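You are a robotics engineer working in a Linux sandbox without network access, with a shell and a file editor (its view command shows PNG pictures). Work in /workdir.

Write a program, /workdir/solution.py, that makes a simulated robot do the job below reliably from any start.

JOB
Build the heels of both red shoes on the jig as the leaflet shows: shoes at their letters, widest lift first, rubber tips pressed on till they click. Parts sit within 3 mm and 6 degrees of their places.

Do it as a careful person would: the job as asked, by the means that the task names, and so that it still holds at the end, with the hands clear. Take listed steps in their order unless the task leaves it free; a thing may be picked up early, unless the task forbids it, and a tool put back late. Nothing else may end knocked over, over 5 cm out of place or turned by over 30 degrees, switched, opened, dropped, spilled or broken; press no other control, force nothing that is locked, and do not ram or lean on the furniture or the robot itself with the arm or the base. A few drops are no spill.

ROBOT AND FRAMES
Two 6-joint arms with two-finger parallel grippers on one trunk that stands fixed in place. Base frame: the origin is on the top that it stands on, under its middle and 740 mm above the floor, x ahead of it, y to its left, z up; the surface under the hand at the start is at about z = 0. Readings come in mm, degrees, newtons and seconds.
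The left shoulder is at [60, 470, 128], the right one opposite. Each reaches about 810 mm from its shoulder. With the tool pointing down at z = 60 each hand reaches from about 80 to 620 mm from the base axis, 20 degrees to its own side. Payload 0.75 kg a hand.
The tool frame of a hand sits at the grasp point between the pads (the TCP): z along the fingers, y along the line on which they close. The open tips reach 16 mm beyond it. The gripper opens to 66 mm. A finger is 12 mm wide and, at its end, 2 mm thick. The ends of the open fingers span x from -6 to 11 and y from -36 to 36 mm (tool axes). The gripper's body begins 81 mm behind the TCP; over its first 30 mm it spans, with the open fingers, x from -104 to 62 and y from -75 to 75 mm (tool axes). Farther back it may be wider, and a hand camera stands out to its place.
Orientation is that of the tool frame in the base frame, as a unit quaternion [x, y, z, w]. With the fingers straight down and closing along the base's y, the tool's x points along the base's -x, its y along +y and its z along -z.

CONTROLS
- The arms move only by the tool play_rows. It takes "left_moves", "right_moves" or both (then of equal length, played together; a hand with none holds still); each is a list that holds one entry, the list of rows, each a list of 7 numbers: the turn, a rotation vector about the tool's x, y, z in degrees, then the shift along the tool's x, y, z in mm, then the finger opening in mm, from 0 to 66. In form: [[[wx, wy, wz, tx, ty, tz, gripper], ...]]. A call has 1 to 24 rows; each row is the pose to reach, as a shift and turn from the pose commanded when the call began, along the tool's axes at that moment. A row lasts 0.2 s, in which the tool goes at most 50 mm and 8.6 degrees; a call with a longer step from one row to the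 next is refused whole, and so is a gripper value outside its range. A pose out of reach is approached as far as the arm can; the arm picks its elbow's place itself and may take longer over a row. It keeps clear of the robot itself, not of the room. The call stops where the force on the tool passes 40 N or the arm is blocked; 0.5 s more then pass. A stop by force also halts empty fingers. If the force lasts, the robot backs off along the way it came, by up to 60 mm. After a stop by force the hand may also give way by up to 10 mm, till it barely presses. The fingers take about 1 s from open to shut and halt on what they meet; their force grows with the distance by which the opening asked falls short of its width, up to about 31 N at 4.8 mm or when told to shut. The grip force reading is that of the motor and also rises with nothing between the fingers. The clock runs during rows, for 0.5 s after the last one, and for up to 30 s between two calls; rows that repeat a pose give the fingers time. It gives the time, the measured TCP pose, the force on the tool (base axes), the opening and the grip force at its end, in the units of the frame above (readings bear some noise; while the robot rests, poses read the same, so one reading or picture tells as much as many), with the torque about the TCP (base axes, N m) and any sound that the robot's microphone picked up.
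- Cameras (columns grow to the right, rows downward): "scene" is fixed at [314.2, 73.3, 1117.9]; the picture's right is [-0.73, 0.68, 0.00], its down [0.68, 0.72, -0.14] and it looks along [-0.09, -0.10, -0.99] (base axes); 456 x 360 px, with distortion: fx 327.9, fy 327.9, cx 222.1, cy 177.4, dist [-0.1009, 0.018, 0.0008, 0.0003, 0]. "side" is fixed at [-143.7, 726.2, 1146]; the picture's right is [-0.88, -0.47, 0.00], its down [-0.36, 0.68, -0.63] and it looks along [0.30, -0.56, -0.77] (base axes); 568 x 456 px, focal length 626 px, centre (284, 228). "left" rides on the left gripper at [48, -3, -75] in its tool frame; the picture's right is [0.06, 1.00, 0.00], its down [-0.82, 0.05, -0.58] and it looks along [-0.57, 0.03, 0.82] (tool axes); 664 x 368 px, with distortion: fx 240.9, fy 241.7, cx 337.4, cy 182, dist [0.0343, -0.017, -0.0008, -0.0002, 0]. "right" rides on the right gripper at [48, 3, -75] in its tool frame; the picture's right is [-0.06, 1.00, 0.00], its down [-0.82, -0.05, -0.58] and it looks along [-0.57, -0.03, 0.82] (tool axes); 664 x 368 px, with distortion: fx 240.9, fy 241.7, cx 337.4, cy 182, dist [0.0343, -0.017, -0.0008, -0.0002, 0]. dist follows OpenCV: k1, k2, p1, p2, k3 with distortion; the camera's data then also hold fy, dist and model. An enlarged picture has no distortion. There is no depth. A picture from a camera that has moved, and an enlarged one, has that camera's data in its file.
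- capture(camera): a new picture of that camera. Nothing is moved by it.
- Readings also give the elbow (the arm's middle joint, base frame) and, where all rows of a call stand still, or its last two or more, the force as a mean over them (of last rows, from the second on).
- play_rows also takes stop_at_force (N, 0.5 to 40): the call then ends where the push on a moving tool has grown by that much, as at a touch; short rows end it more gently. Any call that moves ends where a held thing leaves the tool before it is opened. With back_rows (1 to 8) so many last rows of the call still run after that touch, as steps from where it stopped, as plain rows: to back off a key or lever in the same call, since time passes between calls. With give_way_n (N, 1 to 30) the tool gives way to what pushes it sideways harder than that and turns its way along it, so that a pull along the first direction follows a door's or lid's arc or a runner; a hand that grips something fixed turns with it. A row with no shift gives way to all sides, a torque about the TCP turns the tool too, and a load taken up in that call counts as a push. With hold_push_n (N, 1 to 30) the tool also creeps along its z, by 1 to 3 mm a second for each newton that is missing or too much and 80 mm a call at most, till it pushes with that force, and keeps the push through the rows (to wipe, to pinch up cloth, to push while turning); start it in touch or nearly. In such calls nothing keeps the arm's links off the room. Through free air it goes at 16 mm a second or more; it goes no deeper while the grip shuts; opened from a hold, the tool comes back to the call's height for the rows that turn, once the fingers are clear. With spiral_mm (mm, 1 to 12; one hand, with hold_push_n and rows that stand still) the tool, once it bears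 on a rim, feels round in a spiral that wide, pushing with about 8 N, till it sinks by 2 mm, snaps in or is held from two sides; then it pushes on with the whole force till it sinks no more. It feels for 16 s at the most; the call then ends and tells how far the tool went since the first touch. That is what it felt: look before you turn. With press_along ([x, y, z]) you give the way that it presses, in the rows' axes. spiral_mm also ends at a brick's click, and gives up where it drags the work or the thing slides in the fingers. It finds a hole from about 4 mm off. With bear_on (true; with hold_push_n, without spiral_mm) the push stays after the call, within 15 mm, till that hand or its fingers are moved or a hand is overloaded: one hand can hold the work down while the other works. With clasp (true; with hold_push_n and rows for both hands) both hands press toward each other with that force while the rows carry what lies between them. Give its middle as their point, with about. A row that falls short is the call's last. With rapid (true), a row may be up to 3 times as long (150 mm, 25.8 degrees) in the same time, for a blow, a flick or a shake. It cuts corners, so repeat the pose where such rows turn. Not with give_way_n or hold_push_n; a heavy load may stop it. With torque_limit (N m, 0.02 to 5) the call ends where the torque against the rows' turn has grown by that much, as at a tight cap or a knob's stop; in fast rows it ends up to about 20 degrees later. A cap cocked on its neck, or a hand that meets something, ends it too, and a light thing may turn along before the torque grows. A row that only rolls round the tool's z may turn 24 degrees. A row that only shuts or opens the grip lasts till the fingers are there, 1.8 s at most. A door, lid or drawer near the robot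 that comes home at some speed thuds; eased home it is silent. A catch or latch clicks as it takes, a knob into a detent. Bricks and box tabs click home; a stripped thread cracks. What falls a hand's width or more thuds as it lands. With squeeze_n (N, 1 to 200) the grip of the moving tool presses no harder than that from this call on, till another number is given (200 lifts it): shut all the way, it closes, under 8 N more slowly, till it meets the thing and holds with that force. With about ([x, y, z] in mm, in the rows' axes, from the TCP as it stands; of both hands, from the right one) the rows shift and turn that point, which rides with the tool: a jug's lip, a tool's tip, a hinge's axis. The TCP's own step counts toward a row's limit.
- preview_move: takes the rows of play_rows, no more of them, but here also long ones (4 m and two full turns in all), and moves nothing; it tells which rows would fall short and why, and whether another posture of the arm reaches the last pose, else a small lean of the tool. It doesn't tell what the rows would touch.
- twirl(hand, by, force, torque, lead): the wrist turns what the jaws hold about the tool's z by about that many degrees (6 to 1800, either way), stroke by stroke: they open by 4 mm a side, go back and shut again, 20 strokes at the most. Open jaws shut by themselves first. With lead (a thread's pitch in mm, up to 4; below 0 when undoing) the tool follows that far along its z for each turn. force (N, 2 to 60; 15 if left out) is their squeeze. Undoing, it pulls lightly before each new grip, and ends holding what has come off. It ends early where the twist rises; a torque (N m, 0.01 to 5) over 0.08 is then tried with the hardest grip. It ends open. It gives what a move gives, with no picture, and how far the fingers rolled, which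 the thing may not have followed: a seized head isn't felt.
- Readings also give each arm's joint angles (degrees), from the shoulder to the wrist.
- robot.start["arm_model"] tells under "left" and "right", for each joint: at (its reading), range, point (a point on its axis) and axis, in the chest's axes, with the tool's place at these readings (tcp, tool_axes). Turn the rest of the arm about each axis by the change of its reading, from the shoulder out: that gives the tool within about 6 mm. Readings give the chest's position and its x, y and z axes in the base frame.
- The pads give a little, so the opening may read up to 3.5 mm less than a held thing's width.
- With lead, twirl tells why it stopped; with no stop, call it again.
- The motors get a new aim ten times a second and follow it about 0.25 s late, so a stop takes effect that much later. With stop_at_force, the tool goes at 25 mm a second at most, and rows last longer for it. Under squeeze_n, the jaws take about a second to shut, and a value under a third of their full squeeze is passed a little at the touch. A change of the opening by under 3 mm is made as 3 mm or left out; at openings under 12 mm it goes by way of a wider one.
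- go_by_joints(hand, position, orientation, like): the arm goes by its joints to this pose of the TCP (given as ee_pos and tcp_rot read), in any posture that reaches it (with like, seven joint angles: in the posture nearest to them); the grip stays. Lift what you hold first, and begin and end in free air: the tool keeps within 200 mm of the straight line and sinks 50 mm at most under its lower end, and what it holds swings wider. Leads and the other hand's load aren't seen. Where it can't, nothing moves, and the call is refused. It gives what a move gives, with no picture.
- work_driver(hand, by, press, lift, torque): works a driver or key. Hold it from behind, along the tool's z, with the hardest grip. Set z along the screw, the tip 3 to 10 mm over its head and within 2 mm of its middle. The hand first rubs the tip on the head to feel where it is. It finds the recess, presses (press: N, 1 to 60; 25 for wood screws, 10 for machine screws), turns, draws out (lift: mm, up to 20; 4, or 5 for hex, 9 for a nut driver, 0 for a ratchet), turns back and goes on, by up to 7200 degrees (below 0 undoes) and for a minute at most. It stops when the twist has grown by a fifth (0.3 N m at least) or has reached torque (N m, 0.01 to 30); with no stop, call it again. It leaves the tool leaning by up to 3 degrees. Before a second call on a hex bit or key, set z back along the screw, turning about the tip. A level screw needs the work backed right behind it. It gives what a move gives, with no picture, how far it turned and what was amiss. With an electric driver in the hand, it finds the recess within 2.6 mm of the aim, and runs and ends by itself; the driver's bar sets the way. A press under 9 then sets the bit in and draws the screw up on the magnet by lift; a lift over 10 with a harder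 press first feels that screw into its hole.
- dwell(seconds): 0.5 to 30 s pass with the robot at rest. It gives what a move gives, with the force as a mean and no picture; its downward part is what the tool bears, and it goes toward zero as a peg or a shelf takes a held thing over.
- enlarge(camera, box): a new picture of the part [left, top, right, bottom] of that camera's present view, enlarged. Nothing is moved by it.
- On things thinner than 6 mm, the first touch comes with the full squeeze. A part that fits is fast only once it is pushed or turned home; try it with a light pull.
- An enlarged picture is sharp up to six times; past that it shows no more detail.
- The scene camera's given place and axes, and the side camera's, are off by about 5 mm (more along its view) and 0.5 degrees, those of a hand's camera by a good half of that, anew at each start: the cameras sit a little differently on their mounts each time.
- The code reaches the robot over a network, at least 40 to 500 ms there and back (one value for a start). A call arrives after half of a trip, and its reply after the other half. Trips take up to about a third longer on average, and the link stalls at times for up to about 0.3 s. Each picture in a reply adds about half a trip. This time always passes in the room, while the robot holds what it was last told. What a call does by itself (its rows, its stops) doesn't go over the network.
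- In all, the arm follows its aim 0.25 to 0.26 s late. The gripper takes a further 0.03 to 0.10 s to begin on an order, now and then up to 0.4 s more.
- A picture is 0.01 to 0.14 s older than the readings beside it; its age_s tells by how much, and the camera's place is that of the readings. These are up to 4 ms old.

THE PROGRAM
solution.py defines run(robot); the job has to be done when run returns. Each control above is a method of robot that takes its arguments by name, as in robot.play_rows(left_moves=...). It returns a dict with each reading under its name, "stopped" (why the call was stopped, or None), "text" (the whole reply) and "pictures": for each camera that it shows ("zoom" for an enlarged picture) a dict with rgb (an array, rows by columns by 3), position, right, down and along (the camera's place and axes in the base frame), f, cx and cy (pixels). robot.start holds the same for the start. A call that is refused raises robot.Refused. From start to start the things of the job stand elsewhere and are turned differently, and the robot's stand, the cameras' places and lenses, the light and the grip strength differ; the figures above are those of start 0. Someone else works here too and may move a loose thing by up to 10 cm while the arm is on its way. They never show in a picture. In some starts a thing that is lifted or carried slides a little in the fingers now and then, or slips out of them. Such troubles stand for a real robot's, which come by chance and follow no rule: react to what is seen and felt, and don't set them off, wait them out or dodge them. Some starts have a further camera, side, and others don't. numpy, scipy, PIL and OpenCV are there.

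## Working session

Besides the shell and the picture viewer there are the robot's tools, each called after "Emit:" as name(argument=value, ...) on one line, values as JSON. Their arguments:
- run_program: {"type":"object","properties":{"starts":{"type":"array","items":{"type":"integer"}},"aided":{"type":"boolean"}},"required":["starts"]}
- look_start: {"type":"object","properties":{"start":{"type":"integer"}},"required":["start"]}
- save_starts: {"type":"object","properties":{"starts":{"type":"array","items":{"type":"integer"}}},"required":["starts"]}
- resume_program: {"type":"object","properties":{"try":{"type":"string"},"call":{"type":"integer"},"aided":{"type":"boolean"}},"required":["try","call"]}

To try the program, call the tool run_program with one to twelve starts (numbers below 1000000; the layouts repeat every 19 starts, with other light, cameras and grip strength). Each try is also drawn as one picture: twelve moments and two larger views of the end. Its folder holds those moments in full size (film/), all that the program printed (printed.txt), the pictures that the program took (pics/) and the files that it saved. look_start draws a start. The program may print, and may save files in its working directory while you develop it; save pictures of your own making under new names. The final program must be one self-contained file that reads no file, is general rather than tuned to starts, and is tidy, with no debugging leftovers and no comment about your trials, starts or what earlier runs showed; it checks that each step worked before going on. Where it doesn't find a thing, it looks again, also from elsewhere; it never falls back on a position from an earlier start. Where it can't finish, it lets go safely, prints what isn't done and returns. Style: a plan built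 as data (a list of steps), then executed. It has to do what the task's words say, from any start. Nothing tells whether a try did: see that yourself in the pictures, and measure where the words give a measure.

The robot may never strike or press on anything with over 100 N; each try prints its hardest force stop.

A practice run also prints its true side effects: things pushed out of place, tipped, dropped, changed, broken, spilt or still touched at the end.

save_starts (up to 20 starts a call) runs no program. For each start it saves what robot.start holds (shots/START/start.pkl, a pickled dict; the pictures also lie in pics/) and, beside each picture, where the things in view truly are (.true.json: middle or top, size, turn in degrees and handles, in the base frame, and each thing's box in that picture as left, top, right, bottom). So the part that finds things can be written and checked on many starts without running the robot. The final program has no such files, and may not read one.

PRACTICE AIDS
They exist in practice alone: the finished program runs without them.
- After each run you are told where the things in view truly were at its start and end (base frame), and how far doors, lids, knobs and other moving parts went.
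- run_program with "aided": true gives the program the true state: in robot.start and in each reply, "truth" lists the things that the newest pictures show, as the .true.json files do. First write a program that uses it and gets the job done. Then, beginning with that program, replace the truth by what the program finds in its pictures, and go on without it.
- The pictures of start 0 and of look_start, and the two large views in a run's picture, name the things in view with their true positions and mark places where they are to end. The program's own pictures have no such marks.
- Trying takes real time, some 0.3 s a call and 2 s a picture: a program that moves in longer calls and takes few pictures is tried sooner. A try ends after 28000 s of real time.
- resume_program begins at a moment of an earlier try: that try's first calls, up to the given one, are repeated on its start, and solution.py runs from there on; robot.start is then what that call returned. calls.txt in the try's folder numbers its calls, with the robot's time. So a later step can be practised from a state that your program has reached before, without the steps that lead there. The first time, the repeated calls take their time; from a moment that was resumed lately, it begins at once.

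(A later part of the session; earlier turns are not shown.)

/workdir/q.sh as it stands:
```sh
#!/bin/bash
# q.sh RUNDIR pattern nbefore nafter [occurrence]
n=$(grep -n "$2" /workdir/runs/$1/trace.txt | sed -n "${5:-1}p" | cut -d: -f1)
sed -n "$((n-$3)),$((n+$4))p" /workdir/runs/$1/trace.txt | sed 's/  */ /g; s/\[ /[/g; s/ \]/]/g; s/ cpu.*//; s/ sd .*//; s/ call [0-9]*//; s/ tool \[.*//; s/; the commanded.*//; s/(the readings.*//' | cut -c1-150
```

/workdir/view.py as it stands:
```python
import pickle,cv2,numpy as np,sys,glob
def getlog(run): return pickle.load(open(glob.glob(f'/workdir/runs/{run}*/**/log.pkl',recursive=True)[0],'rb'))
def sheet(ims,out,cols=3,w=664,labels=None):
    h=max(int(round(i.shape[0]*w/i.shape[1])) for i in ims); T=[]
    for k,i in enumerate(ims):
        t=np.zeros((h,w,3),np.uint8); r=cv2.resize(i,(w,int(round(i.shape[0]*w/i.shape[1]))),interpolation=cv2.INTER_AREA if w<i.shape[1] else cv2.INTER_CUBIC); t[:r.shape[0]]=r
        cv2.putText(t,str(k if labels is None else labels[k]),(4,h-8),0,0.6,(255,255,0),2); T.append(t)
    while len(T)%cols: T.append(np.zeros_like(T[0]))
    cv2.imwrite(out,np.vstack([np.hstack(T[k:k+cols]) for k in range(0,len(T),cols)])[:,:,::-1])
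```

```bash
cd /workdir && ./q.sh 036_start311 "did not go on" 3 175 2 | grep -v "^ + \|^PIC" | cut -c1-200
```

```text
 play right 8 t488 [255.5 26. 176.] ypr[-0.2 -22.2 1.1] trail [-2.6 -0.3 -2.6] F [-2.4 -7.5 -3.2] w 42.1 
SETBACK the right grey lift did not go on
STEP put the grey lift on the right shoe
 play right 10 t493 [253.4 23.4 183.7] ypr[0.5 -22.6 -0.4] trail [-3. 1.5 4.8] F [-0.3 0.1 2.2] w 42.1 
 play right 10 t496 [254.1 23.7 168.7] ypr[0.2 -22.7 -0.2] trail [-2.1 2. 4.8] F [0.6 0.7 2.1] w 42.1 
 play right 6 t499 [254.1 24.9 163.7] ypr[-0.1 -23.3 1.2] trail [-1.2 3.4 14.8] F [-0.7 3.6 13.8] w 41.9 
 play right 3 t500 [254.3 25.1 163.7] ypr[-0.1 -23.3 1.5] trail [-1. 3.6 16.8] F [-0.9 4.4 14.6] w 41.9 
 == advance 10.1 miss [1. 1.5 10.1]
 play right 8 t503 [254.7 24.8 177.3] ypr[-0.2 -23.4 1.5] trail [-2.2 -0.6 -1.1] F [-1.9 -7.9 -2.4] w 41.9 
SETBACK the right grey lift did not go on
STEP put the grey lift on the right shoe
 play right 10 t508 [251.2 24.2 181.8] ypr[0.5 -23.9 -0.2] trail [-3.7 2.4 3.] F [-1.3 -2.6 1.1] w 41.9 
 play right 10 t511 [252.7 22.6 166.4] ypr[0.3 -23.8 -0.5] trail [-3.2 1.3 1.5] F [-0.5 -4.3 -0.6] w 41.9 
 play right 10 t514 [252.4 24.4 170.4] ypr[0. -24.1 0.7] trail [-3.5 2.1 3.3] F [0. 1.9 2.1] w 41.9 
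 play right 7 t517 [253.1 26.3 163.9] ypr[0. -24.6 1.2] trail [-3.1 4.5 12.7] F [-1.3 4.6 12.6] w 41.9 
 play right 3 t519 [253.2 26.7 163.9] ypr[-0. -24.7 1.5] trail [-2.9 4.9 14.7] F [-3.2 2.8 13.8] w 41.9 
 == advance 10.3 miss [0.4 3.1 10.3]
 play right 8 t522 [254.5 27. 176.9] ypr[-0. -24.8 1.1] trail [-2.8 0.1 -3.8] F [-0.8 -5.8 -2.6] w 41.9 
SETBACK the right grey lift did not go on
STEP put the grey lift on the right shoe
 play right 10 t526 [251.7 23.9 184.5] ypr[0.3 -25.1 -0.] trail [-4.1 1.9 3.5] F [0.1 0.9 2.3] w 41.9 
 play right 10 t530 [253.1 23.9 170.3] ypr[0.1 -25.4 0.2] trail [-3.1 2.2 4.7] F [-1. 1.3 2.1] w 41.9 
 play right 7 t533 [253. 25.6 163.7] ypr[-0.2 -25.8 1.1] trail [-2.6 4.2 13.9] F [-0.9 1.9 11.1] w 41.9 
 play right 3 t534 [253.1 25.8 163.7] ypr[-0.2 -25.9 1.1] trail [-2.5 4.4 15.9] F [-2.1 2.3 12.8] w 41.9 
 == advance 10.0 miss [0.8 2.2 10.]
 play right 8 t537 [255. 26.3 175.9] ypr[0. -25.9 0.7] trail [-2.2 0.1 -3.3] F [-2.4 -6. -3.1] w 41.9 
SETBACK the right grey lift did not go on
STEP put the grey lift on the right shoe
 play right 10 t541 [251. 22.8 180.5] ypr[0.5 -26.3 -0.8] trail [-4.3 1.1 1.] F [-0.4 -5.6 -1.1] w 41.9 
 play right 10 t545 [252.2 23.6 168.4] ypr[0.4 -26.2 -0.1] trail [-3.8 1.5 1.9] F [-1.4 -1.9 1.2] w 41.9 
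 play right 6 t548 [252.4 25.9 163.7] ypr[0.1 -27.2 1.1] trail [-3.4 3.8 12.] F [-1.9 4.5 12.] w 41.9 
 play right 3 t549 [252.5 26. 163.6] ypr[-0. -27.4 1.4] trail [-3.3 3.9 13.9] F [-1.7 5. 13.1] w 41.9 
 == advance 9.9 miss [0.5 2.4 9.9]
 play right 8 t552 [254. 26.6 178.5] ypr[-0. -27.5 1.5] trail [-2.8 -0.2 -2.8] F [-2.1 -6.8 -3.2] w 41.9 
SETBACK the right grey lift did not go on
STEP put the grey lift on the right shoe
 play right 10 t556 [251.8 23.4 185.6] ypr[0.5 -27.8 0.1] trail [-3.5 1.2 3.9] F [-0.1 1.2 2.3] w 41.9 
 play right 10 t560 [251.7 24. 169.7] ypr[0.6 -27.8 -0.2] trail [-3.5 1.8 4.2] F [-1.4 0.3 1.5] w 41.9 
 play right 7 t563 [251.7 26.2 163.7] ypr[0.3 -28.6 1.] trail [-3.3 4.4 13.6] F [-2.1 4.8 12.1] w 41.9 
 play right 3 t564 [251.7 26.5 163.7] ypr[0.2 -28.7 1.3] trail [-3.2 4.7 15.6] F [-2. 4.5 13.6] w 41.9 
 == advance 9.9 miss [0.2 2.9 9.9]
 play right 8 t567 [253.5 26.8 178.2] ypr[-0.3 -28.9 1.4] trail [-2.5 -0.5 -1.3] F [-1.6 -7.6 -3.1] w 41.9 
SETBACK the right grey lift did not go on
STEP put the grey lift on the right shoe
 play right 10 t571 [251. 23.5 183.3] ypr[0.8 -29.3 -0.2] trail [-3.7 1.5 3.4] F [-0.7 0.3 3.4] w 41.9 
 play right 10 t575 [250.9 24.1 166.7] ypr[0.8 -29.1 -0.7] trail [-3.9 2.2 1.6] F [-0.4 -3.9 -0.4] w 41.9 
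 play right 6 t578 [249.7 26.3 161.2] ypr[0.5 -29.5 0.7] trail [-5.1 4.7 9.8] F [-2.3 4.8 10.6] w 41.9 
 play right 3 t579 [249.7 24.8 154.3] ypr[0.8 -29.1 -0.] trail [-5.1 3.3 4.9] F [-2. 0.9 2.4] w 41.9 
 == advance 0.5 miss [-1.4 1.2 0.5]
 play right 1 t581 [252. 23.5 150.2] ypr[0.9 -29.3 -0.4] trail [-3.2 2.2 1.1] F [-0.6 2. 2.6] w 66.1 
 play right 8 t584 [254.6 24.5 187.2] ypr[1. -29.5 -0.5] trail [-1.7 0.6 -4.6] F [-1. -4.6 -2.5] w 66.1 
 play right 15 t588 [290.7 -330.3 237.2] ypr[-0.6 0. 0.9] trail [0. 1.3 -0.7] F [2.1 2.1 1.2] w 66.1 
STEP put the grey lift on the left shoe
 == grasp [10. 0. 17.4] ypr[0. -0. 0.]
 play left 18 t593 [353.5 431.1 78.3] ypr[1.1 0.6 -0.9] trail [1.9 -4.3 1.8] F [-0.6 -1.3 1.7] w 66.1 
 play left 10 t596 [352.6 432.5 50.5] ypr[1.8 -0. -0.3] trail [1.6 -4.7 3.] F [-0.4 -1.6 2.2] w 66.1 
 play left 7 t599 [354.7 432.3 32.2] ypr[1.4 0.3 -0.2] trail [3.2 -5.2 2.9] F [0.8 -0.5 2.5] w 66.1 
 == advance -0.0 miss [1.5 -0.7 -0.]
 play left 1 t602 [354.5 433.6 31.3] ypr[1.1 0. 0.1] trail [2.9 -3.9 1.9] F [1.2 -1.4 4.3] w 42.7 
 play left 8 t604 [355.7 434.1 64.7] ypr[0.8 0.2 0.2] trail [-4.1 -3.4 -6.5] F [-0.7 -1.9 -3.2] w 42.7 
 play left 28 t611 [263.6 129.4 184.1] ypr[0.6 -1.7 0.6] trail [-0.4 -1. 5.2] F [-0.1 -1.5 2.] w 42.7 
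 play left 10 t615 [259.5 126.4 165.2] ypr[0.3 -0.4 0.3] trail [-0.5 -2.1 4.3] F [1.1 -1.3 1.5] w 42.7 
 play left 10 t620 [260.5 127.7 167.7] ypr[0.3 -0.8 0.1] trail [0.4 -1.6 6.] F [0.2 -0.2 2.5] w 42.7 
 play left 7 t624 [260. 126.4 150.7] ypr[0.5 -0.4 0.] trail [0.5 -2.8 5.1] F [-0.3 -0.9 3.5] w 42.7 
 == advance -0.2 miss [0.4 -0.8 -0.2]
 play left 1 t628 [260. 125.9 150.9] ypr[0.5 -0.6 -0.1] trail [0.6 -3.2 5.1] F [0.8 -1.8 0.2] w 65.5 
 play left 8 t630 [260.2 125.1 187.] ypr[0.4 -0.3 0.2] trail [-1.3 0.3 -8.8] F [-0.8 -0.5 -3.2] w 65.5 
 play left 11 t634 [291.3 328.4 235.1] ypr[0.1 0.7 -0.] trail [2. -2.6 -0.1] F [3.3 -4.2 2.5] w 65.5 
STEP put the rubber tip on the right shoe
 play right 18 t639 [249.5 -292.1 80.6] ypr[0.5 -20.1 1.] trail [0.3 2.2 2.6] F [0. 0.7 2.5] w 66.1 
```

```bash
cd /workdir && cat src/dbg.py 2>/dev/null || cat dbg.py | head -150; ls runs/036_start311 | head; cat v.py
```

```text
# ================= development appendix
import pickle as _pk, time as _time, traceback as _tb
np.set_printoptions(precision=1, suppress=True, linewidth=200)
_D = dict(log=[], n=-1, img=None, job=None, out=None, t0=_time.process_time(), draw=True, stop=None, dir='.')
def _say(*a):
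    print(*a, file=_D['out'], flush=True)
def _p(T):
    return '%s ypr%s' % (T[:3, 3], Rotation.from_matrix(T[:3, :3]).as_euler('ZYX', degrees=True))
class _Rec:
    def __init__(s, r):
        s._r = r; s.start = r.start; s.Refused = r.Refused
    def __getattr__(s, k):
        def f(**kw):
            r = getattr(s._r, k)(**kw); _D['log'].append((k, kw, r)); return r
        return f
def _flush():
    if _D['img'] is not None and _D['draw']: cv2.imwrite(_D['dir'] + '/v%03d.jpg' % _D['n'], _D['img'][:, :, ::-1], [1, 88])
    _D['img'] = None
def _wrap(cls, name):
    def deco(g):
        f = getattr(cls, name); setattr(cls, name, lambda *a, **k: g(f, *a, **k))
    return deco
@_wrap(Arm, 'photograph')
def _(f, s):
    _flush(); p = f(s); _D['n'] += 1; p.n = _D['n']
    raw = _D['log'][-1][2]['pictures'][s.side]['rgb']
    im = cv2.resize(raw, None, fx=2, fy=2, interpolation=cv2.INTER_CUBIC)
    for c in cv2.findContours(cv2.resize(p.free, None, fx=2, fy=2), cv2.RETR_LIST, cv2.CHAIN_APPROX_SIMPLE)[0]: cv2.polylines(im, [c], True, (90, 90, 255), 1)
    _D['img'] = im; _say('PIC', _D['n'], s.side, 'call', len(_D['log']), 'tool', _p(s.pose @ pose(pitch=180)), 'cpu %.0f' % (_time.process_time() - _D['t0'])); return p
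def _draw(s, fit, ok):
    shown = s.visible(fit.pose)
    if not len(shown): return
    pts, px, nn, _ = s.picture.edges(s.shape, fit.pose, shown); off, con = s.picture.nearest_edges(px, nn, s.shape.painted[shown], 1.5, s.picture.tint(s.shape, fit.pose))
    good = (abs(off) < .7 + .25 * 241 / pts[:, 2]) & (con > s.picture.faint)
    if ok: _D.setdefault('res', []).append((s.thing.name, s.picture.n, fit.pose, shown, off, con))
    for u, g in zip(px, good): cv2.circle(_D['img'], tuple(np.int32((u * 2 + .5) * 16)), 18, ((0, 255, 255) if g else (255, 0, 255)) if ok else (255, 255, 0), -1, cv2.LINE_AA, 4)
@_wrap(Sighting, 'attempt')
def _(f, s, rnd, wanted):
    fit = f(s, rnd, wanted); s.wanted = wanted
    if fit is None:
        if wanted: _say('   ', s.thing.name, 'no fit')
    elif not credible(fit):
        _say('    -', s.thing.name, 'n%d sup%.2f sur%.0f col%.2f' % (fit.count, fit.support, fit.surprise, fit.colour))
        if s.thing.found or s.thing.name[-4:] in ('shoe', 'oard', 'jig'): _draw(s, fit, False)
    return fit
@_wrap(Sighting, 'accept')
def _(f, s, fit):
    old = s.thing.value; f(s, fit); _draw(s, fit, True); t = s.thing
    if getattr(s, 'wanted', True) and 'fingers' not in t.name or fit.surprise > 15 or fit.support < .7:
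        v = t.value if not isinstance(t.parent, Arm) else pose(pitch=180) @ t.value
        _say('    +', t.name, 'n%d sup%.2f sur%.0f col%.2f' % (fit.count, fit.support, fit.surprise, fit.colour) + ' WIDE%.0f' % s.leeway[1] * bool(s.leeway[1] > 1), 'in', getattr(t.parent, 'name', 'hand' if t.parent else 'room'), _p(v), 'sd', np.sqrt(np.diag(t.belief.cov)[t.at]))
@_wrap(Arm, 'play')
def _(f, s, aims):
  try: return f(s, aims)
  finally:
    y = s.reply
    _say('  play', s.side, len(aims), 't%.0f' % y['clock'], _p(s.pose @ pose(pitch=180)), 'trail', s.reading[:3, 3] - s.aim[:3, 3], 'F', s.force, 'w', s.width, y['stopped'] or '', *[f'{k}={v}' for k, v in y.items() if 'sound' in k or 'hear' in k])
def _tell(name):
    @_wrap(Job, name)
    def _(f, s, *a, **k):
        r = f(s, *a, **k); _say(' ==', name, r); return r
_tell('hunt')
@_wrap(Setback, '__init__')
def _(f, s, t):
    f(s, t); _say('SETBACK', t, 'call', len(_D['log'])); _D.setdefault('sb', []).append(t[:70])
@_wrap(Job, 'choose_grasp')
def _(f, s, *a):
    r = f(s, *a); _say(' == grasp', _p(r @ pose(pitch=180))); return r
@_wrap(Arm, 'advance')
def _(f, s, goal, *a, **k):
    r = f(s, goal, *a, **k); _say(' == advance %.1f' % r, 'miss', (s.pose - goal)[:3, 3]); return r
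def _named(j):
    N = {t.name: t for t in j.things}
    for d, a in j.arms.items(): N.update({d + ' ' + k: getattr(a, k) for k in ('stand', 'bias', 'flex', 'camera', 'fingers')}); N[d] = a
    return N
def _snap(j):
    I = {id(v): k for k, v in _named(j).items()}; ix = lambda o: None if o is None else I[id(o)]; B = j.belief.blocks
    return dict(cov=j.belief.cov.astype(np.float32), names=[ix(b) for b in B], blocks=[(b.value.copy(), ix(getattr(b, 'parent', None)), getattr(b, 'found', None)) for b in B],
                arms={d: (a.angles.copy(), a.reading.copy(), a.remainder.copy(), a.width, ix(a.load)) for d, a in j.arms.items()})
def _restore(j, S):
    N = _named(j); N[None] = None; names = S.get('names')
    if not names:
        LR = ('left', 'right'); names = [d + ' ' + k for d in LR for k in ('stand', 'bias', 'flex', 'camera', 'fingers')] + ['jig'] + [d + ' ' + k for k in ('board', 'shoe') for d in LR] + [d + ' ' + k for d in LR for k in PARTS]
        N.update({i: N[k] for i, k in enumerate(names + list(LR))}); S = dict(S, arms=dict(zip(LR, S['arms'])))
    at = np.concatenate([np.arange(N[k].at.start, N[k].at.stop) for k in names]); j.belief.cov = np.eye(len(j.belief.cov)); j.belief.cov[np.ix_(at, at)] = S['cov']
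    for k, (v, p, f) in zip(names, S['blocks']):
        b = N[k]; b.value = v.copy()
        if isinstance(b, Frame): b.parent = N[p]
        if f is not None: b.found = f
    for d, (q, r, m, w, l) in S['arms'].items(): a = N[d]; a.angles, a.reading, a.remainder, a.width, a.load = q, r, m, w, N[l]
@_wrap(Job, 'look')
def _(f, s, arm, *w, **k):
    a = _snap(s); n = _D['n'] + 1
    try: return f(s, arm, *w, **k)
    finally: _D.setdefault('snaps', {})[n] = (arm.side, [t.name for t in w], a, _snap(s))
@_wrap(Scene, '__init__')
def _(f, s, r):
    f(s, r); _D['job'] = s
def _step(st):
    def g(*a):
        if _D['stop'] and _D['stop'] in st.text: raise KeyboardInterrupt
        _say('STEP', st.text, 'call', len(_D['log'])); return st.action(*a)
    return st._replace(action=g)
PLAN = [_step(s) for s in PLAN]
_run = run
def run(robot):
    _D['out'] = open(_D['dir'] + '/trace.txt', 'w')
    try: _run(_Rec(robot))
    except KeyboardInterrupt: pass
    except Exception: _say(_tb.format_exc()); print(_tb.format_exc()[-600:])
    _flush()
    for a in _D['job'].arms.values(): _say(a.side, 'bias', a.bias.value, 'mount', log(inv(a.lens) @ a.camera.value), 'fingers', log(a.fingers.value), 'stand', log(a.stand.value), 'lag', a.lag, 'slack', a.slack)
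    if _D['dir'] == '.': _pk.dump(dict(start=robot.start, log=_D['log'], res=_D.get('res'), snaps=_D.get('snaps')), open('rec.pkl', 'wb'))
_D['drops'] = {}; _D['rows'] = 0
def _drop_test(names, lo=3, hi=36):
    "opens the fingers once while each of these things is carried"
    rnd = np.random.default_rng()
    _D['drops'] = {n: int(rnd.integers(lo, hi)) for n in names}
    @_wrap(Arm, 'play')
    def _(f, s, aims):
        if not s.load: _D['rows'] = 0
        k = _D['drops'].get(s.load.name if s.load else None)
        if k is None or _D['rows'] + len(aims) <= k:
            _D['rows'] += len(aims) * bool(s.load); return f(s, aims)
        k -= _D['rows']; thing = s.load; del _D['drops'][thing.name]
        if k: f(s, aims[:k])
        s.load = None; s.grip = min(s.width + 12, OPEN); f(s, aims[k:k + 1] * 3); s.load = thing; s.grip = 0
        _say('DROP', thing.name, 'from', _p(thing.pose), 'call', len(_D['log'])); f(s, [s.aim])

def _lay_test(sides, way):
    "lets these shoes topple once; way 1 = outer side up"
    rnd = np.random.default_rng(); left = list(sides)
    @_wrap(Job, 'take_shoe')
    def _(f, s, side):
        f(s, side)
        if side not in left: return
        left.remove(side); arm, shoe, sign = s.arms[side], s.shoes[side], SIDES[side]
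        for k in range(3000):
            w = way or rnd.choice([1, -1])
            G = pose(rnd.uniform(120, 380), s.jig.pose[1, 3] + sign * rnd.uniform(40, 260), 78, rnd.uniform(-180, 180), 8, 38 * sign * w) @ inv(SHOE_MIDDLE); T = G @ inv(shoe.value)
            P = placed(G, np.r_[shoe.shape.points[::4], [(0, 0, -80), (30, 0, -80), (80, 0, -50)]]); gap = P[:, 2].min() - 8
            for t in s.things:
                if t.found and t is not shoe:
                    own = placed(inv(t.pose), P); gap = min(gap, np.min([(own @ pl[:, :3].T + pl[:, 3]).max(axis=1) for pl in t.shape.solids]))
            if gap > 3 and norm(P[:, :2], axis=1).min() > 110 and s.room_for(arm, T, UP, shoe) > 0 and abs(arm.angles_for(T)[5]) < 150: break
        s.travel(arm, raised(T, 60), None, 20); arm.move(T, pace=15); arm.let_go(); arm.set_grip(OPEN); arm.move(backed(arm.pose, 60), pace=20)
        _say('DROP', shoe.name, 'from', _p(G), k, 'call', len(_D['log'])); shoe.found = False; s.tried.clear(); raise Setback('test')

def _move_test(only=False):
    "acts as if things had been moved, by shifting where they are believed to be"
calls.txt
film
film.png
pics
printed.txt
rec.pkl
solution.py
trace.txt
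v000.jpg
v001.jpg
import sys,glob,cv2
from view import sheet
# v.py RUN cols width n n n...
d=sys.argv[1] if '/' in sys.argv[1] else glob.glob(f'/workdir/runs/{sys.argv[1]}*')[0]
f=lambda n:glob.glob(d+'/**/v%03d.jpg'%n,recursive=True)[0]
N=[int(a) for a in sys.argv[4:]]
sheet([cv2.imread(f(n))[:,:,::-1] for n in N],'/workdir/tmp/a.png',int(sys.argv[2]),int(sys.argv[3]),N)
```

```bash
cd /workdir && python v.py 036_start311 2 900 93 94 119 124 && tail -3 runs/036_start311/trace.txt | cut -c1-400; grep -n "right bias\|left bias" runs/036_start30*/trace.txt | grep right | cut -c1-330
```

```text
  play left 3 t847 [290.6 330.  234.5] ypr[ 0.3  0.7 -0. ] trail [ 1.4 -1.3 -2.3] F [ 2.2 -2.1  1.7] w 65.7 
right bias [ 0.3  0.2  0.5  0.9 -2.2  2.9] mount [ 0.1  0.1  0.3 -0.   1.   2.9] fingers [-0.2 -0.2 -0.1 -0.2 -0.3 -0.5] stand [ 0.  -0.2  0.   2.  -2.7  1.4] lag [-0.6  1.  -0.7  0.4  0.6 -0.5] slack [0.5 0.7 0.8 0.1 0.  0.3]
left bias [-0.9  0.2 -0.2  0.8  1.  -1.8] mount [-0.3  0.2 -0.1  2.5  0.6 -1.4] fingers [-0.  -0.2  0.2  0.1 -0.  -0.3] stand [-0.2  0.2 -0.   0.5  1.   2.7] lag [-0.3  0.   0.6  0.2 -0.2 -0.4] slack [0.6 0.6 1.1 0.3 0.2 0.6]
runs/036_start300/trace.txt:691:right bias [ 0.4  0.3 -0.3 -3.3 -0.3  2.8] mount [ 0.1 -0.4 -0.   1.7 -1.4  0.4] fingers [ 0.2 -0.1 -0.1 -0.2 -0.  -0.1] stand [-0.1 -0.   0.1  2.7  1.6  0.5] lag [-0.3 -0.   0.4  0.3 -0.3 -0.3] slack [0.5 0.9 0.7 0.3 0.1 0.8]
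runs/036_start301/trace.txt:655:right bias [ 0.7 -0.   0.3 -2.1 -2.  -4.2] mount [ 0.   0.1  0.1 -1.   1.1  6. ] fingers [-0.  -0.1 -0.   0.1 -0.2 -0.6] stand [ 0.1 -0.  -0.  -0.6 -2.7  1.6] lag [-0.4  0.3  0.1  0.7  0.2 -0.5] slack [0.5 0.8 1.  0.5 0.1 0.6]
runs/036_start302/trace.txt:739:right bias [ 0.9  0.6 -0.1 -3.8 -0.6 -1.2] mount [-0.  -0.5 -0.2 -2.6  2.1 -3.2] fingers [-0.2 -0.3  0.   0.6  0.8 -0.7] stand [-0.1 -0.2  0.1  3.4  0.6  0.3] lag [-0.4  0.1  0.2  0.7  0.1 -0.5] slack [0.2 0.7 1.1 0.6 0.1 0.1]
runs/036_start303/trace.txt:643:right bias [-0.4 -0.2 -0.2  0.2 -0.5 -1.9] mount [ 0.2 -0.1 -0.1 -2.5  0.4  6.8] fingers [-0.3  0.   0.   0.1 -0.3 -0.7] stand [ 0.2  0.2 -0.   0.1 -3.8  1.2] lag [-0.4  0.   0.8  0.3 -0.3 -0.6] slack [0.6 1.  0.7 0.1 0.2 0.8]
runs/036_start304/trace.txt:673:right bias [-0.2  1.1 -0.5 -1.4  2.3 -1.5] mount [-0.5  0.1  0.3 -0.8  0.7 -0.3] fingers [-0.3 -0.6 -0.1  0.3 -0.6 -0.3] stand [ 0.1 -0.3 -0.1 -2.  -6.4  2.6] lag [-0.3  0.2  0.4  0.  -0.  -0.5] slack [0.4 0.9 0.9 0.3 0.2 0.6]
runs/036_start305/trace.txt:685:right bias [-0.4  0.  -0.2  3.3 -1.6  2. ] mount [-0.   0.2 -0.   1.7 -1.7 -2.1] fingers [-0.2 -0.1  0.1 -0.2  0.1 -0.1] stand [0.1 0.  0.1 5.4 2.4 1.4] lag [-0.4  0.1  0.   0.4  0.1 -0.6] slack [0.5 0.8 0.9 0.5 0.  0.6]
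runs/036_start306/trace.txt:729:right bias [ 0.1  0.   0.1  2.9 -3.4  1.6] mount [ 0.1 -0.  -0.1 -0.9  4.6 -0.8] fingers [-0.2 -0.2  0.1  0.6 -0.7 -0.3] stand [ 0.1 -0.2 -0.1 -3.2 -8.4  0.7] lag [-0.3 -0.2  1.2  0.1 -0.6 -0.3] slack [0.8 1.1 0.7 0.1 0.2 0.8]
runs/036_start307/trace.txt:684:right bias [ 0.3  0.6  0.2 -1.4  1.4 -2.2] mount [-0.1 -0.  -0.1  1.2  2.5  0.1] fingers [ 0.1 -0.3 -0.  -0.   0.1 -0.3] stand [-0.  -0.2  0.1  3.2  2.7  1.5] lag [-0.4  0.2  0.4  0.5 -0.1 -0.5] slack [0.4 1.  0.6 0.3 0.1 0.4]
runs/036_start308/trace.txt:658:right bias [-1.4  0.5 -0.   1.   0.1 -2.7] mount [-0.2  0.1  0.1  1.7  0.9  0.7] fingers [-0.4 -0.3 -0.   0.3 -0.6 -0.7] stand [ 0.2 -0.1 -0.  -0.8 -4.3  3.4] lag [-0.4  0.1  0.4  0.5 -0.2 -0.4] slack [0.5 0.6 1.  0.1 0.2 0.6]
runs/036_start309/trace.txt:670:right bias [-0.2  0.2  0.1  0.7 -0.5 -1.2] mount [ 0.  -0.2 -0.  -2.3  1.  -3. ] fingers [-0.3 -0.2 -0.1  0.  -0.2 -0.4] stand [ 0.2 -0.3 -0.1 -1.8 -5.6  1.4] lag [-0.2 -0.2  0.7  0.3 -0.3 -0.2] slack [0.  0.8 0.9 0.5 0.1 0.1]
```

View /workdir/tmp/a.png

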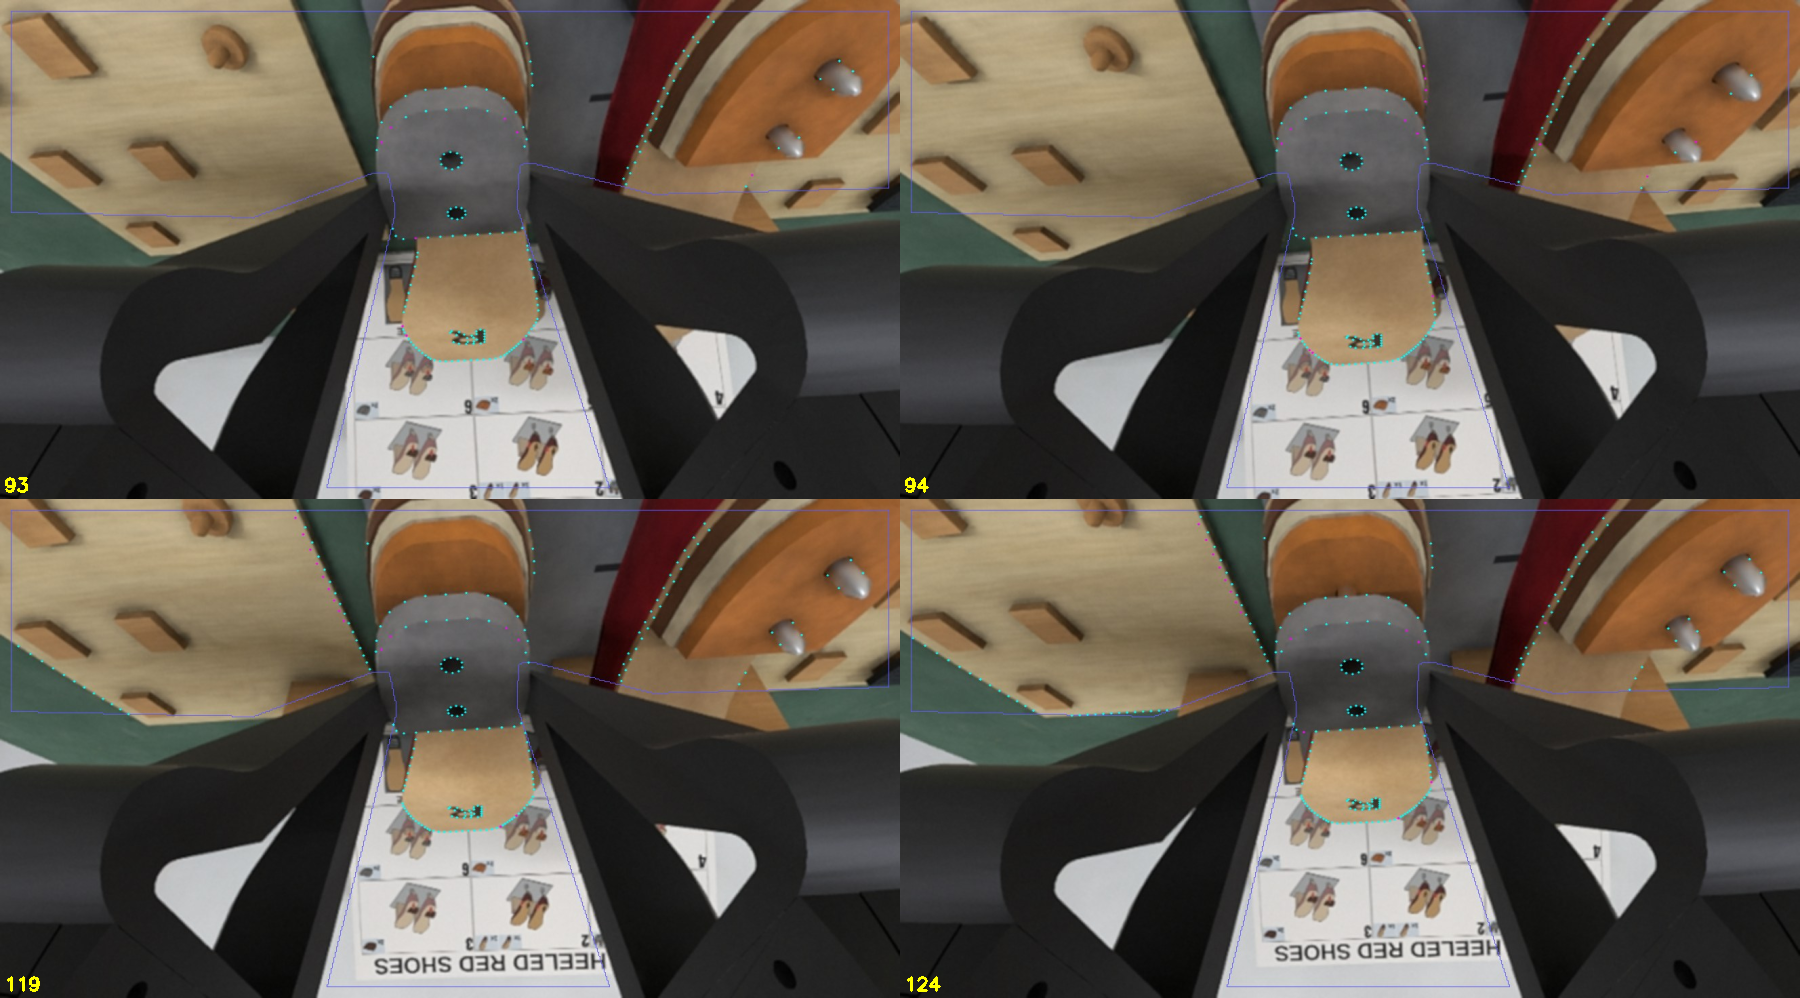

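```bash
cd /workdir && sed -n 1,120p src/b_shapes.py
```

```text
# ---------------------------------------------------------------- what the things look like

# Colours as log(red / green), log(green / blue) and brightness.
COLOURS = {"steel": (0.01, 0.0, 95), "wood": (0.10, 0.23, 210), "tan": (0.19, 0.30, 190),
           "red": (1.35, -0.05, 130), "brown": (0.38, 0.25, 110), "cream": (0.06, 0.14, 215),
           "orange": (0.50, 0.62, 175), "grey": (0.04, 0.01, 150), "black": (-0.05, -0.02, 42)}

# The parts from the bottom up: colour, how far the top face reaches to the back and to the side of
# the middle between its two holes, and by how much the bottom face is larger.
PARTS = {"brown lift": ("brown", 28.8, 26.5, 1.03), "cream lift": ("cream", 27.2, 24.75, 1.03),
         "orange lift": ("orange", 25.55, 22.95, 1.035), "grey lift": ("grey", 23.95, 21.15, 1.035),
         "rubber tip": ("black", 23.1, 20.27, 0.99)}
TIP = "rubber tip"
HALF_HEEL = np.array([[-1, -0.912, -0.807, -0.605, -0.308, 0.088, 0.88], [0.311, 0.54, 0.68, 0.828, 0.938, 1, 0.972]])
# Where the ribs of a tip's tread lie, and their half lengths.
RIBS = {-14: 11, -7: 15, 0: 16, 7: 16, 14: 16}
# The height of a lift, of a tip, and of a tip with its ribs.
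LAYER, TIP_BODY, TREAD = 7.0, 7.4, 8.4
PIN_X, PIN_HEIGHT = 10.0, 32.5

# The left sole, from the heel seat between the pins: x, its two borders in y, and its height.
SOLE = np.array([
    [-29.8, 8.75, -8.75, 0], [-27.6, 14.5, -14.5, 0], [-24.0, 19.4, -19.5, 0], [-18.8, 22.9, -23.0, 0],
    [-11.8, 25.4, -25.5, 0], [-3.8, 27.3, -27.5, 0], [4.2, 27.8, -28.0, 0], [14.2, 27.5, -27.7, 0],
    [24.2, 26.8, -27.7, 0], [34.2, 25.6, -28.2, 0.5], [44.2, 24.6, -29.3, 2.7], [54.2, 23.7, -30.4, 6.6],
    [64.2, 23.0, -30.7, 12.0], [74.2, 24.4, -31.7, 17.1], [84.2, 28.0, -34.2, 22.7], [94.2, 32.0, -36.5, 27.8],
    [104.2, 35.7, -38.0, 31.5], [114.2, 39.3, -39.7, 33.7], [124.2, 41.3, -40.0, 34.2], [134.2, 41.5, -38.7, 34.2],
    [146.2, 41.1, -36.7, 34.2], [158.2, 39.9, -34.2, 34.2], [170.2, 37.6, -30.4, 34.2], [182.2, 34.6, -26.1, 34.2],
    [190.2, 32.2, -22.9, 34.2], [196.8, 24.4, -15.2, 34.2]])
SOLE_THICKNESS = 3.5
# Along the shoe: the far side of the last, and where the red upper ends.
CREST = ([-30, -20, -8, 40, 70, 85, 100, 115, 150, 185, 197], [-20, -70, -80, -78, -61, -45, -27, -14, -3, 5, 15])
TOPLINE = ([-30, 0, 40, 60, 95, 115, 197], [-55, -58, -47, -37, -12, -8, 15])
SHOE_MIDDLE = pose(70, 0, -15)
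SEAT_ON_JIG, SEAT_ON_BOARD = (-84.0, 52.0, 112.0), (-83.0, -87.4, 96.0)
# How high the parts lie on the blocks of their board.
BLOCK_HEIGHT = 16.0

# Borders of the letters as (up, right) in letter heights, with the paint on their left.
LETTERS = {
    "left": [[(0, 0), (0, 0.76), (0.15, 0.76), (0.15, 0.2), (1, 0.2), (1, 0), (0, 0)]],
    "right": [[(0.73, 0.85), (0.88, 0.79), (1, 0.59), (1, 0), (0, 0), (0, 0.2), (0.385, 0.2), (0.385, 0.455),
               (0, 0.69), (0, 0.925), (0.38, 0.635)],
              [(0.535, 0.53), (0.535, 0.2), (0.83, 0.2), (0.83, 0.53)]],
}


def outline(x, left, right, z):
    """A closed outline, counter-clockwise from above, from the two borders of a face."""
    x, left, right, z = np.broadcast_arrays(x, left, right, z)
    return np.r_[np.c_[x, right, z], np.c_[x, left, z][::-1]].astype(float)


def circle(x, y, z, radius, corners=12):
    angles = (np.arange(corners) + 0.5) * 2 * np.pi / corners
    return np.c_[x + radius * np.cos(angles), y + radius * np.sin(angles), np.full(corners, z)]


class Shape:
    """Samples of a thing's edges and colours, and the convex solids with which it hides others.

    An edge shows where just one of the two faces that meet in it is turned to the camera. A top
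    rim or a mark's border also shows where the wall or the mark looks broad enough. A plain shape
    is of one colour, which lies on the left of its edges.
    """

    def __init__(self, spacing, plain=False):
        self.spacing, self.plain = spacing, plain
        self.samples, self.solids, self.patches = [], [], []

    def edge(self, start, end, face, other_face, painted=False, breadth=0.0, spacing=None):
        length = norm(end - start)
        count = max(1, round(length / (spacing or self.spacing)))
        for part in (np.arange(count) + 0.5) / count:
            self.samples.append(np.r_[start + (end - start) * part, unit(end - start), face, other_face,
                                      painted, breadth, length / count])

    def prism(self, top, bottom, rims=True, corners=False, solid=True):
        ahead = np.roll(top, -1, axis=0) - top
        walls = unit(np.cross(ahead, top - bottom))
        for i in range(len(top)):
            j = (i + 1) % len(top)
            if rims:
                lid = unit(np.cross([ahead[i, 0], 0, ahead[i, 2]], [0, ahead[i, 0], 0]) + 1e-6 * UP)
                self.edge(top[i], top[j], lid, walls[i], breadth=norm(top[i] - bottom[i]))
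                self.edge(bottom[i], bottom[j], -lid, walls[i])
            if corners:
                self.edge(top[i], bottom[i], walls[i - 1], walls[i])
        if solid:
            self.solid(np.r_[top, bottom])

    def paint(self, border, spacing, breadth=99.0):
        """The border of a dark mark on a level face; the mark lies on its left."""
        for start, end in zip(border, border[1:]):
            self.edge(start, end, UP, UP, painted=True, breadth=breadth, spacing=spacing)

    def letter(self, side, x, y, z, height):
        for border in LETTERS[side]:
            self.paint(np.array([(x + up * height, y - right * height, z) for up, right in border]), height / 5)

    def solid(self, points):
        self.solids.append(np.unique(ConvexHull(points).equations.round(3), axis=0))

    def patch(self, colour, points, facing=UP, weight=1.0):
        """Points that have this colour, or with a negative weight points that lack it."""
        self.patches.append((colour, points, np.broadcast_to(facing, points.shape), weight / len(points)))

    def finished(self):
        table = np.array(self.samples)
        self.points, self.along, self.face, self.other_face = np.split(table[:, :12], 4, axis=1)
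        self.painted, self.breadth, self.length = table[:, 12] > 0, table[:, 13], table[:, 14]
        return self


def plate_shape(half_x, half_y, top, bevel, colour):
    shape = Shape(spacing=9)
    shape.prism(outline([-half_x, half_x], half_y, -half_y, top),
                outline([bevel - half_x, half_x - bevel], half_y - bevel, bevel - half_y, 0))
    ring = circle(0, 0, 0, 1, 24)
    ring *= [half_x, half_y, 0] / abs(ring).max(axis=1, keepdims=True)
```

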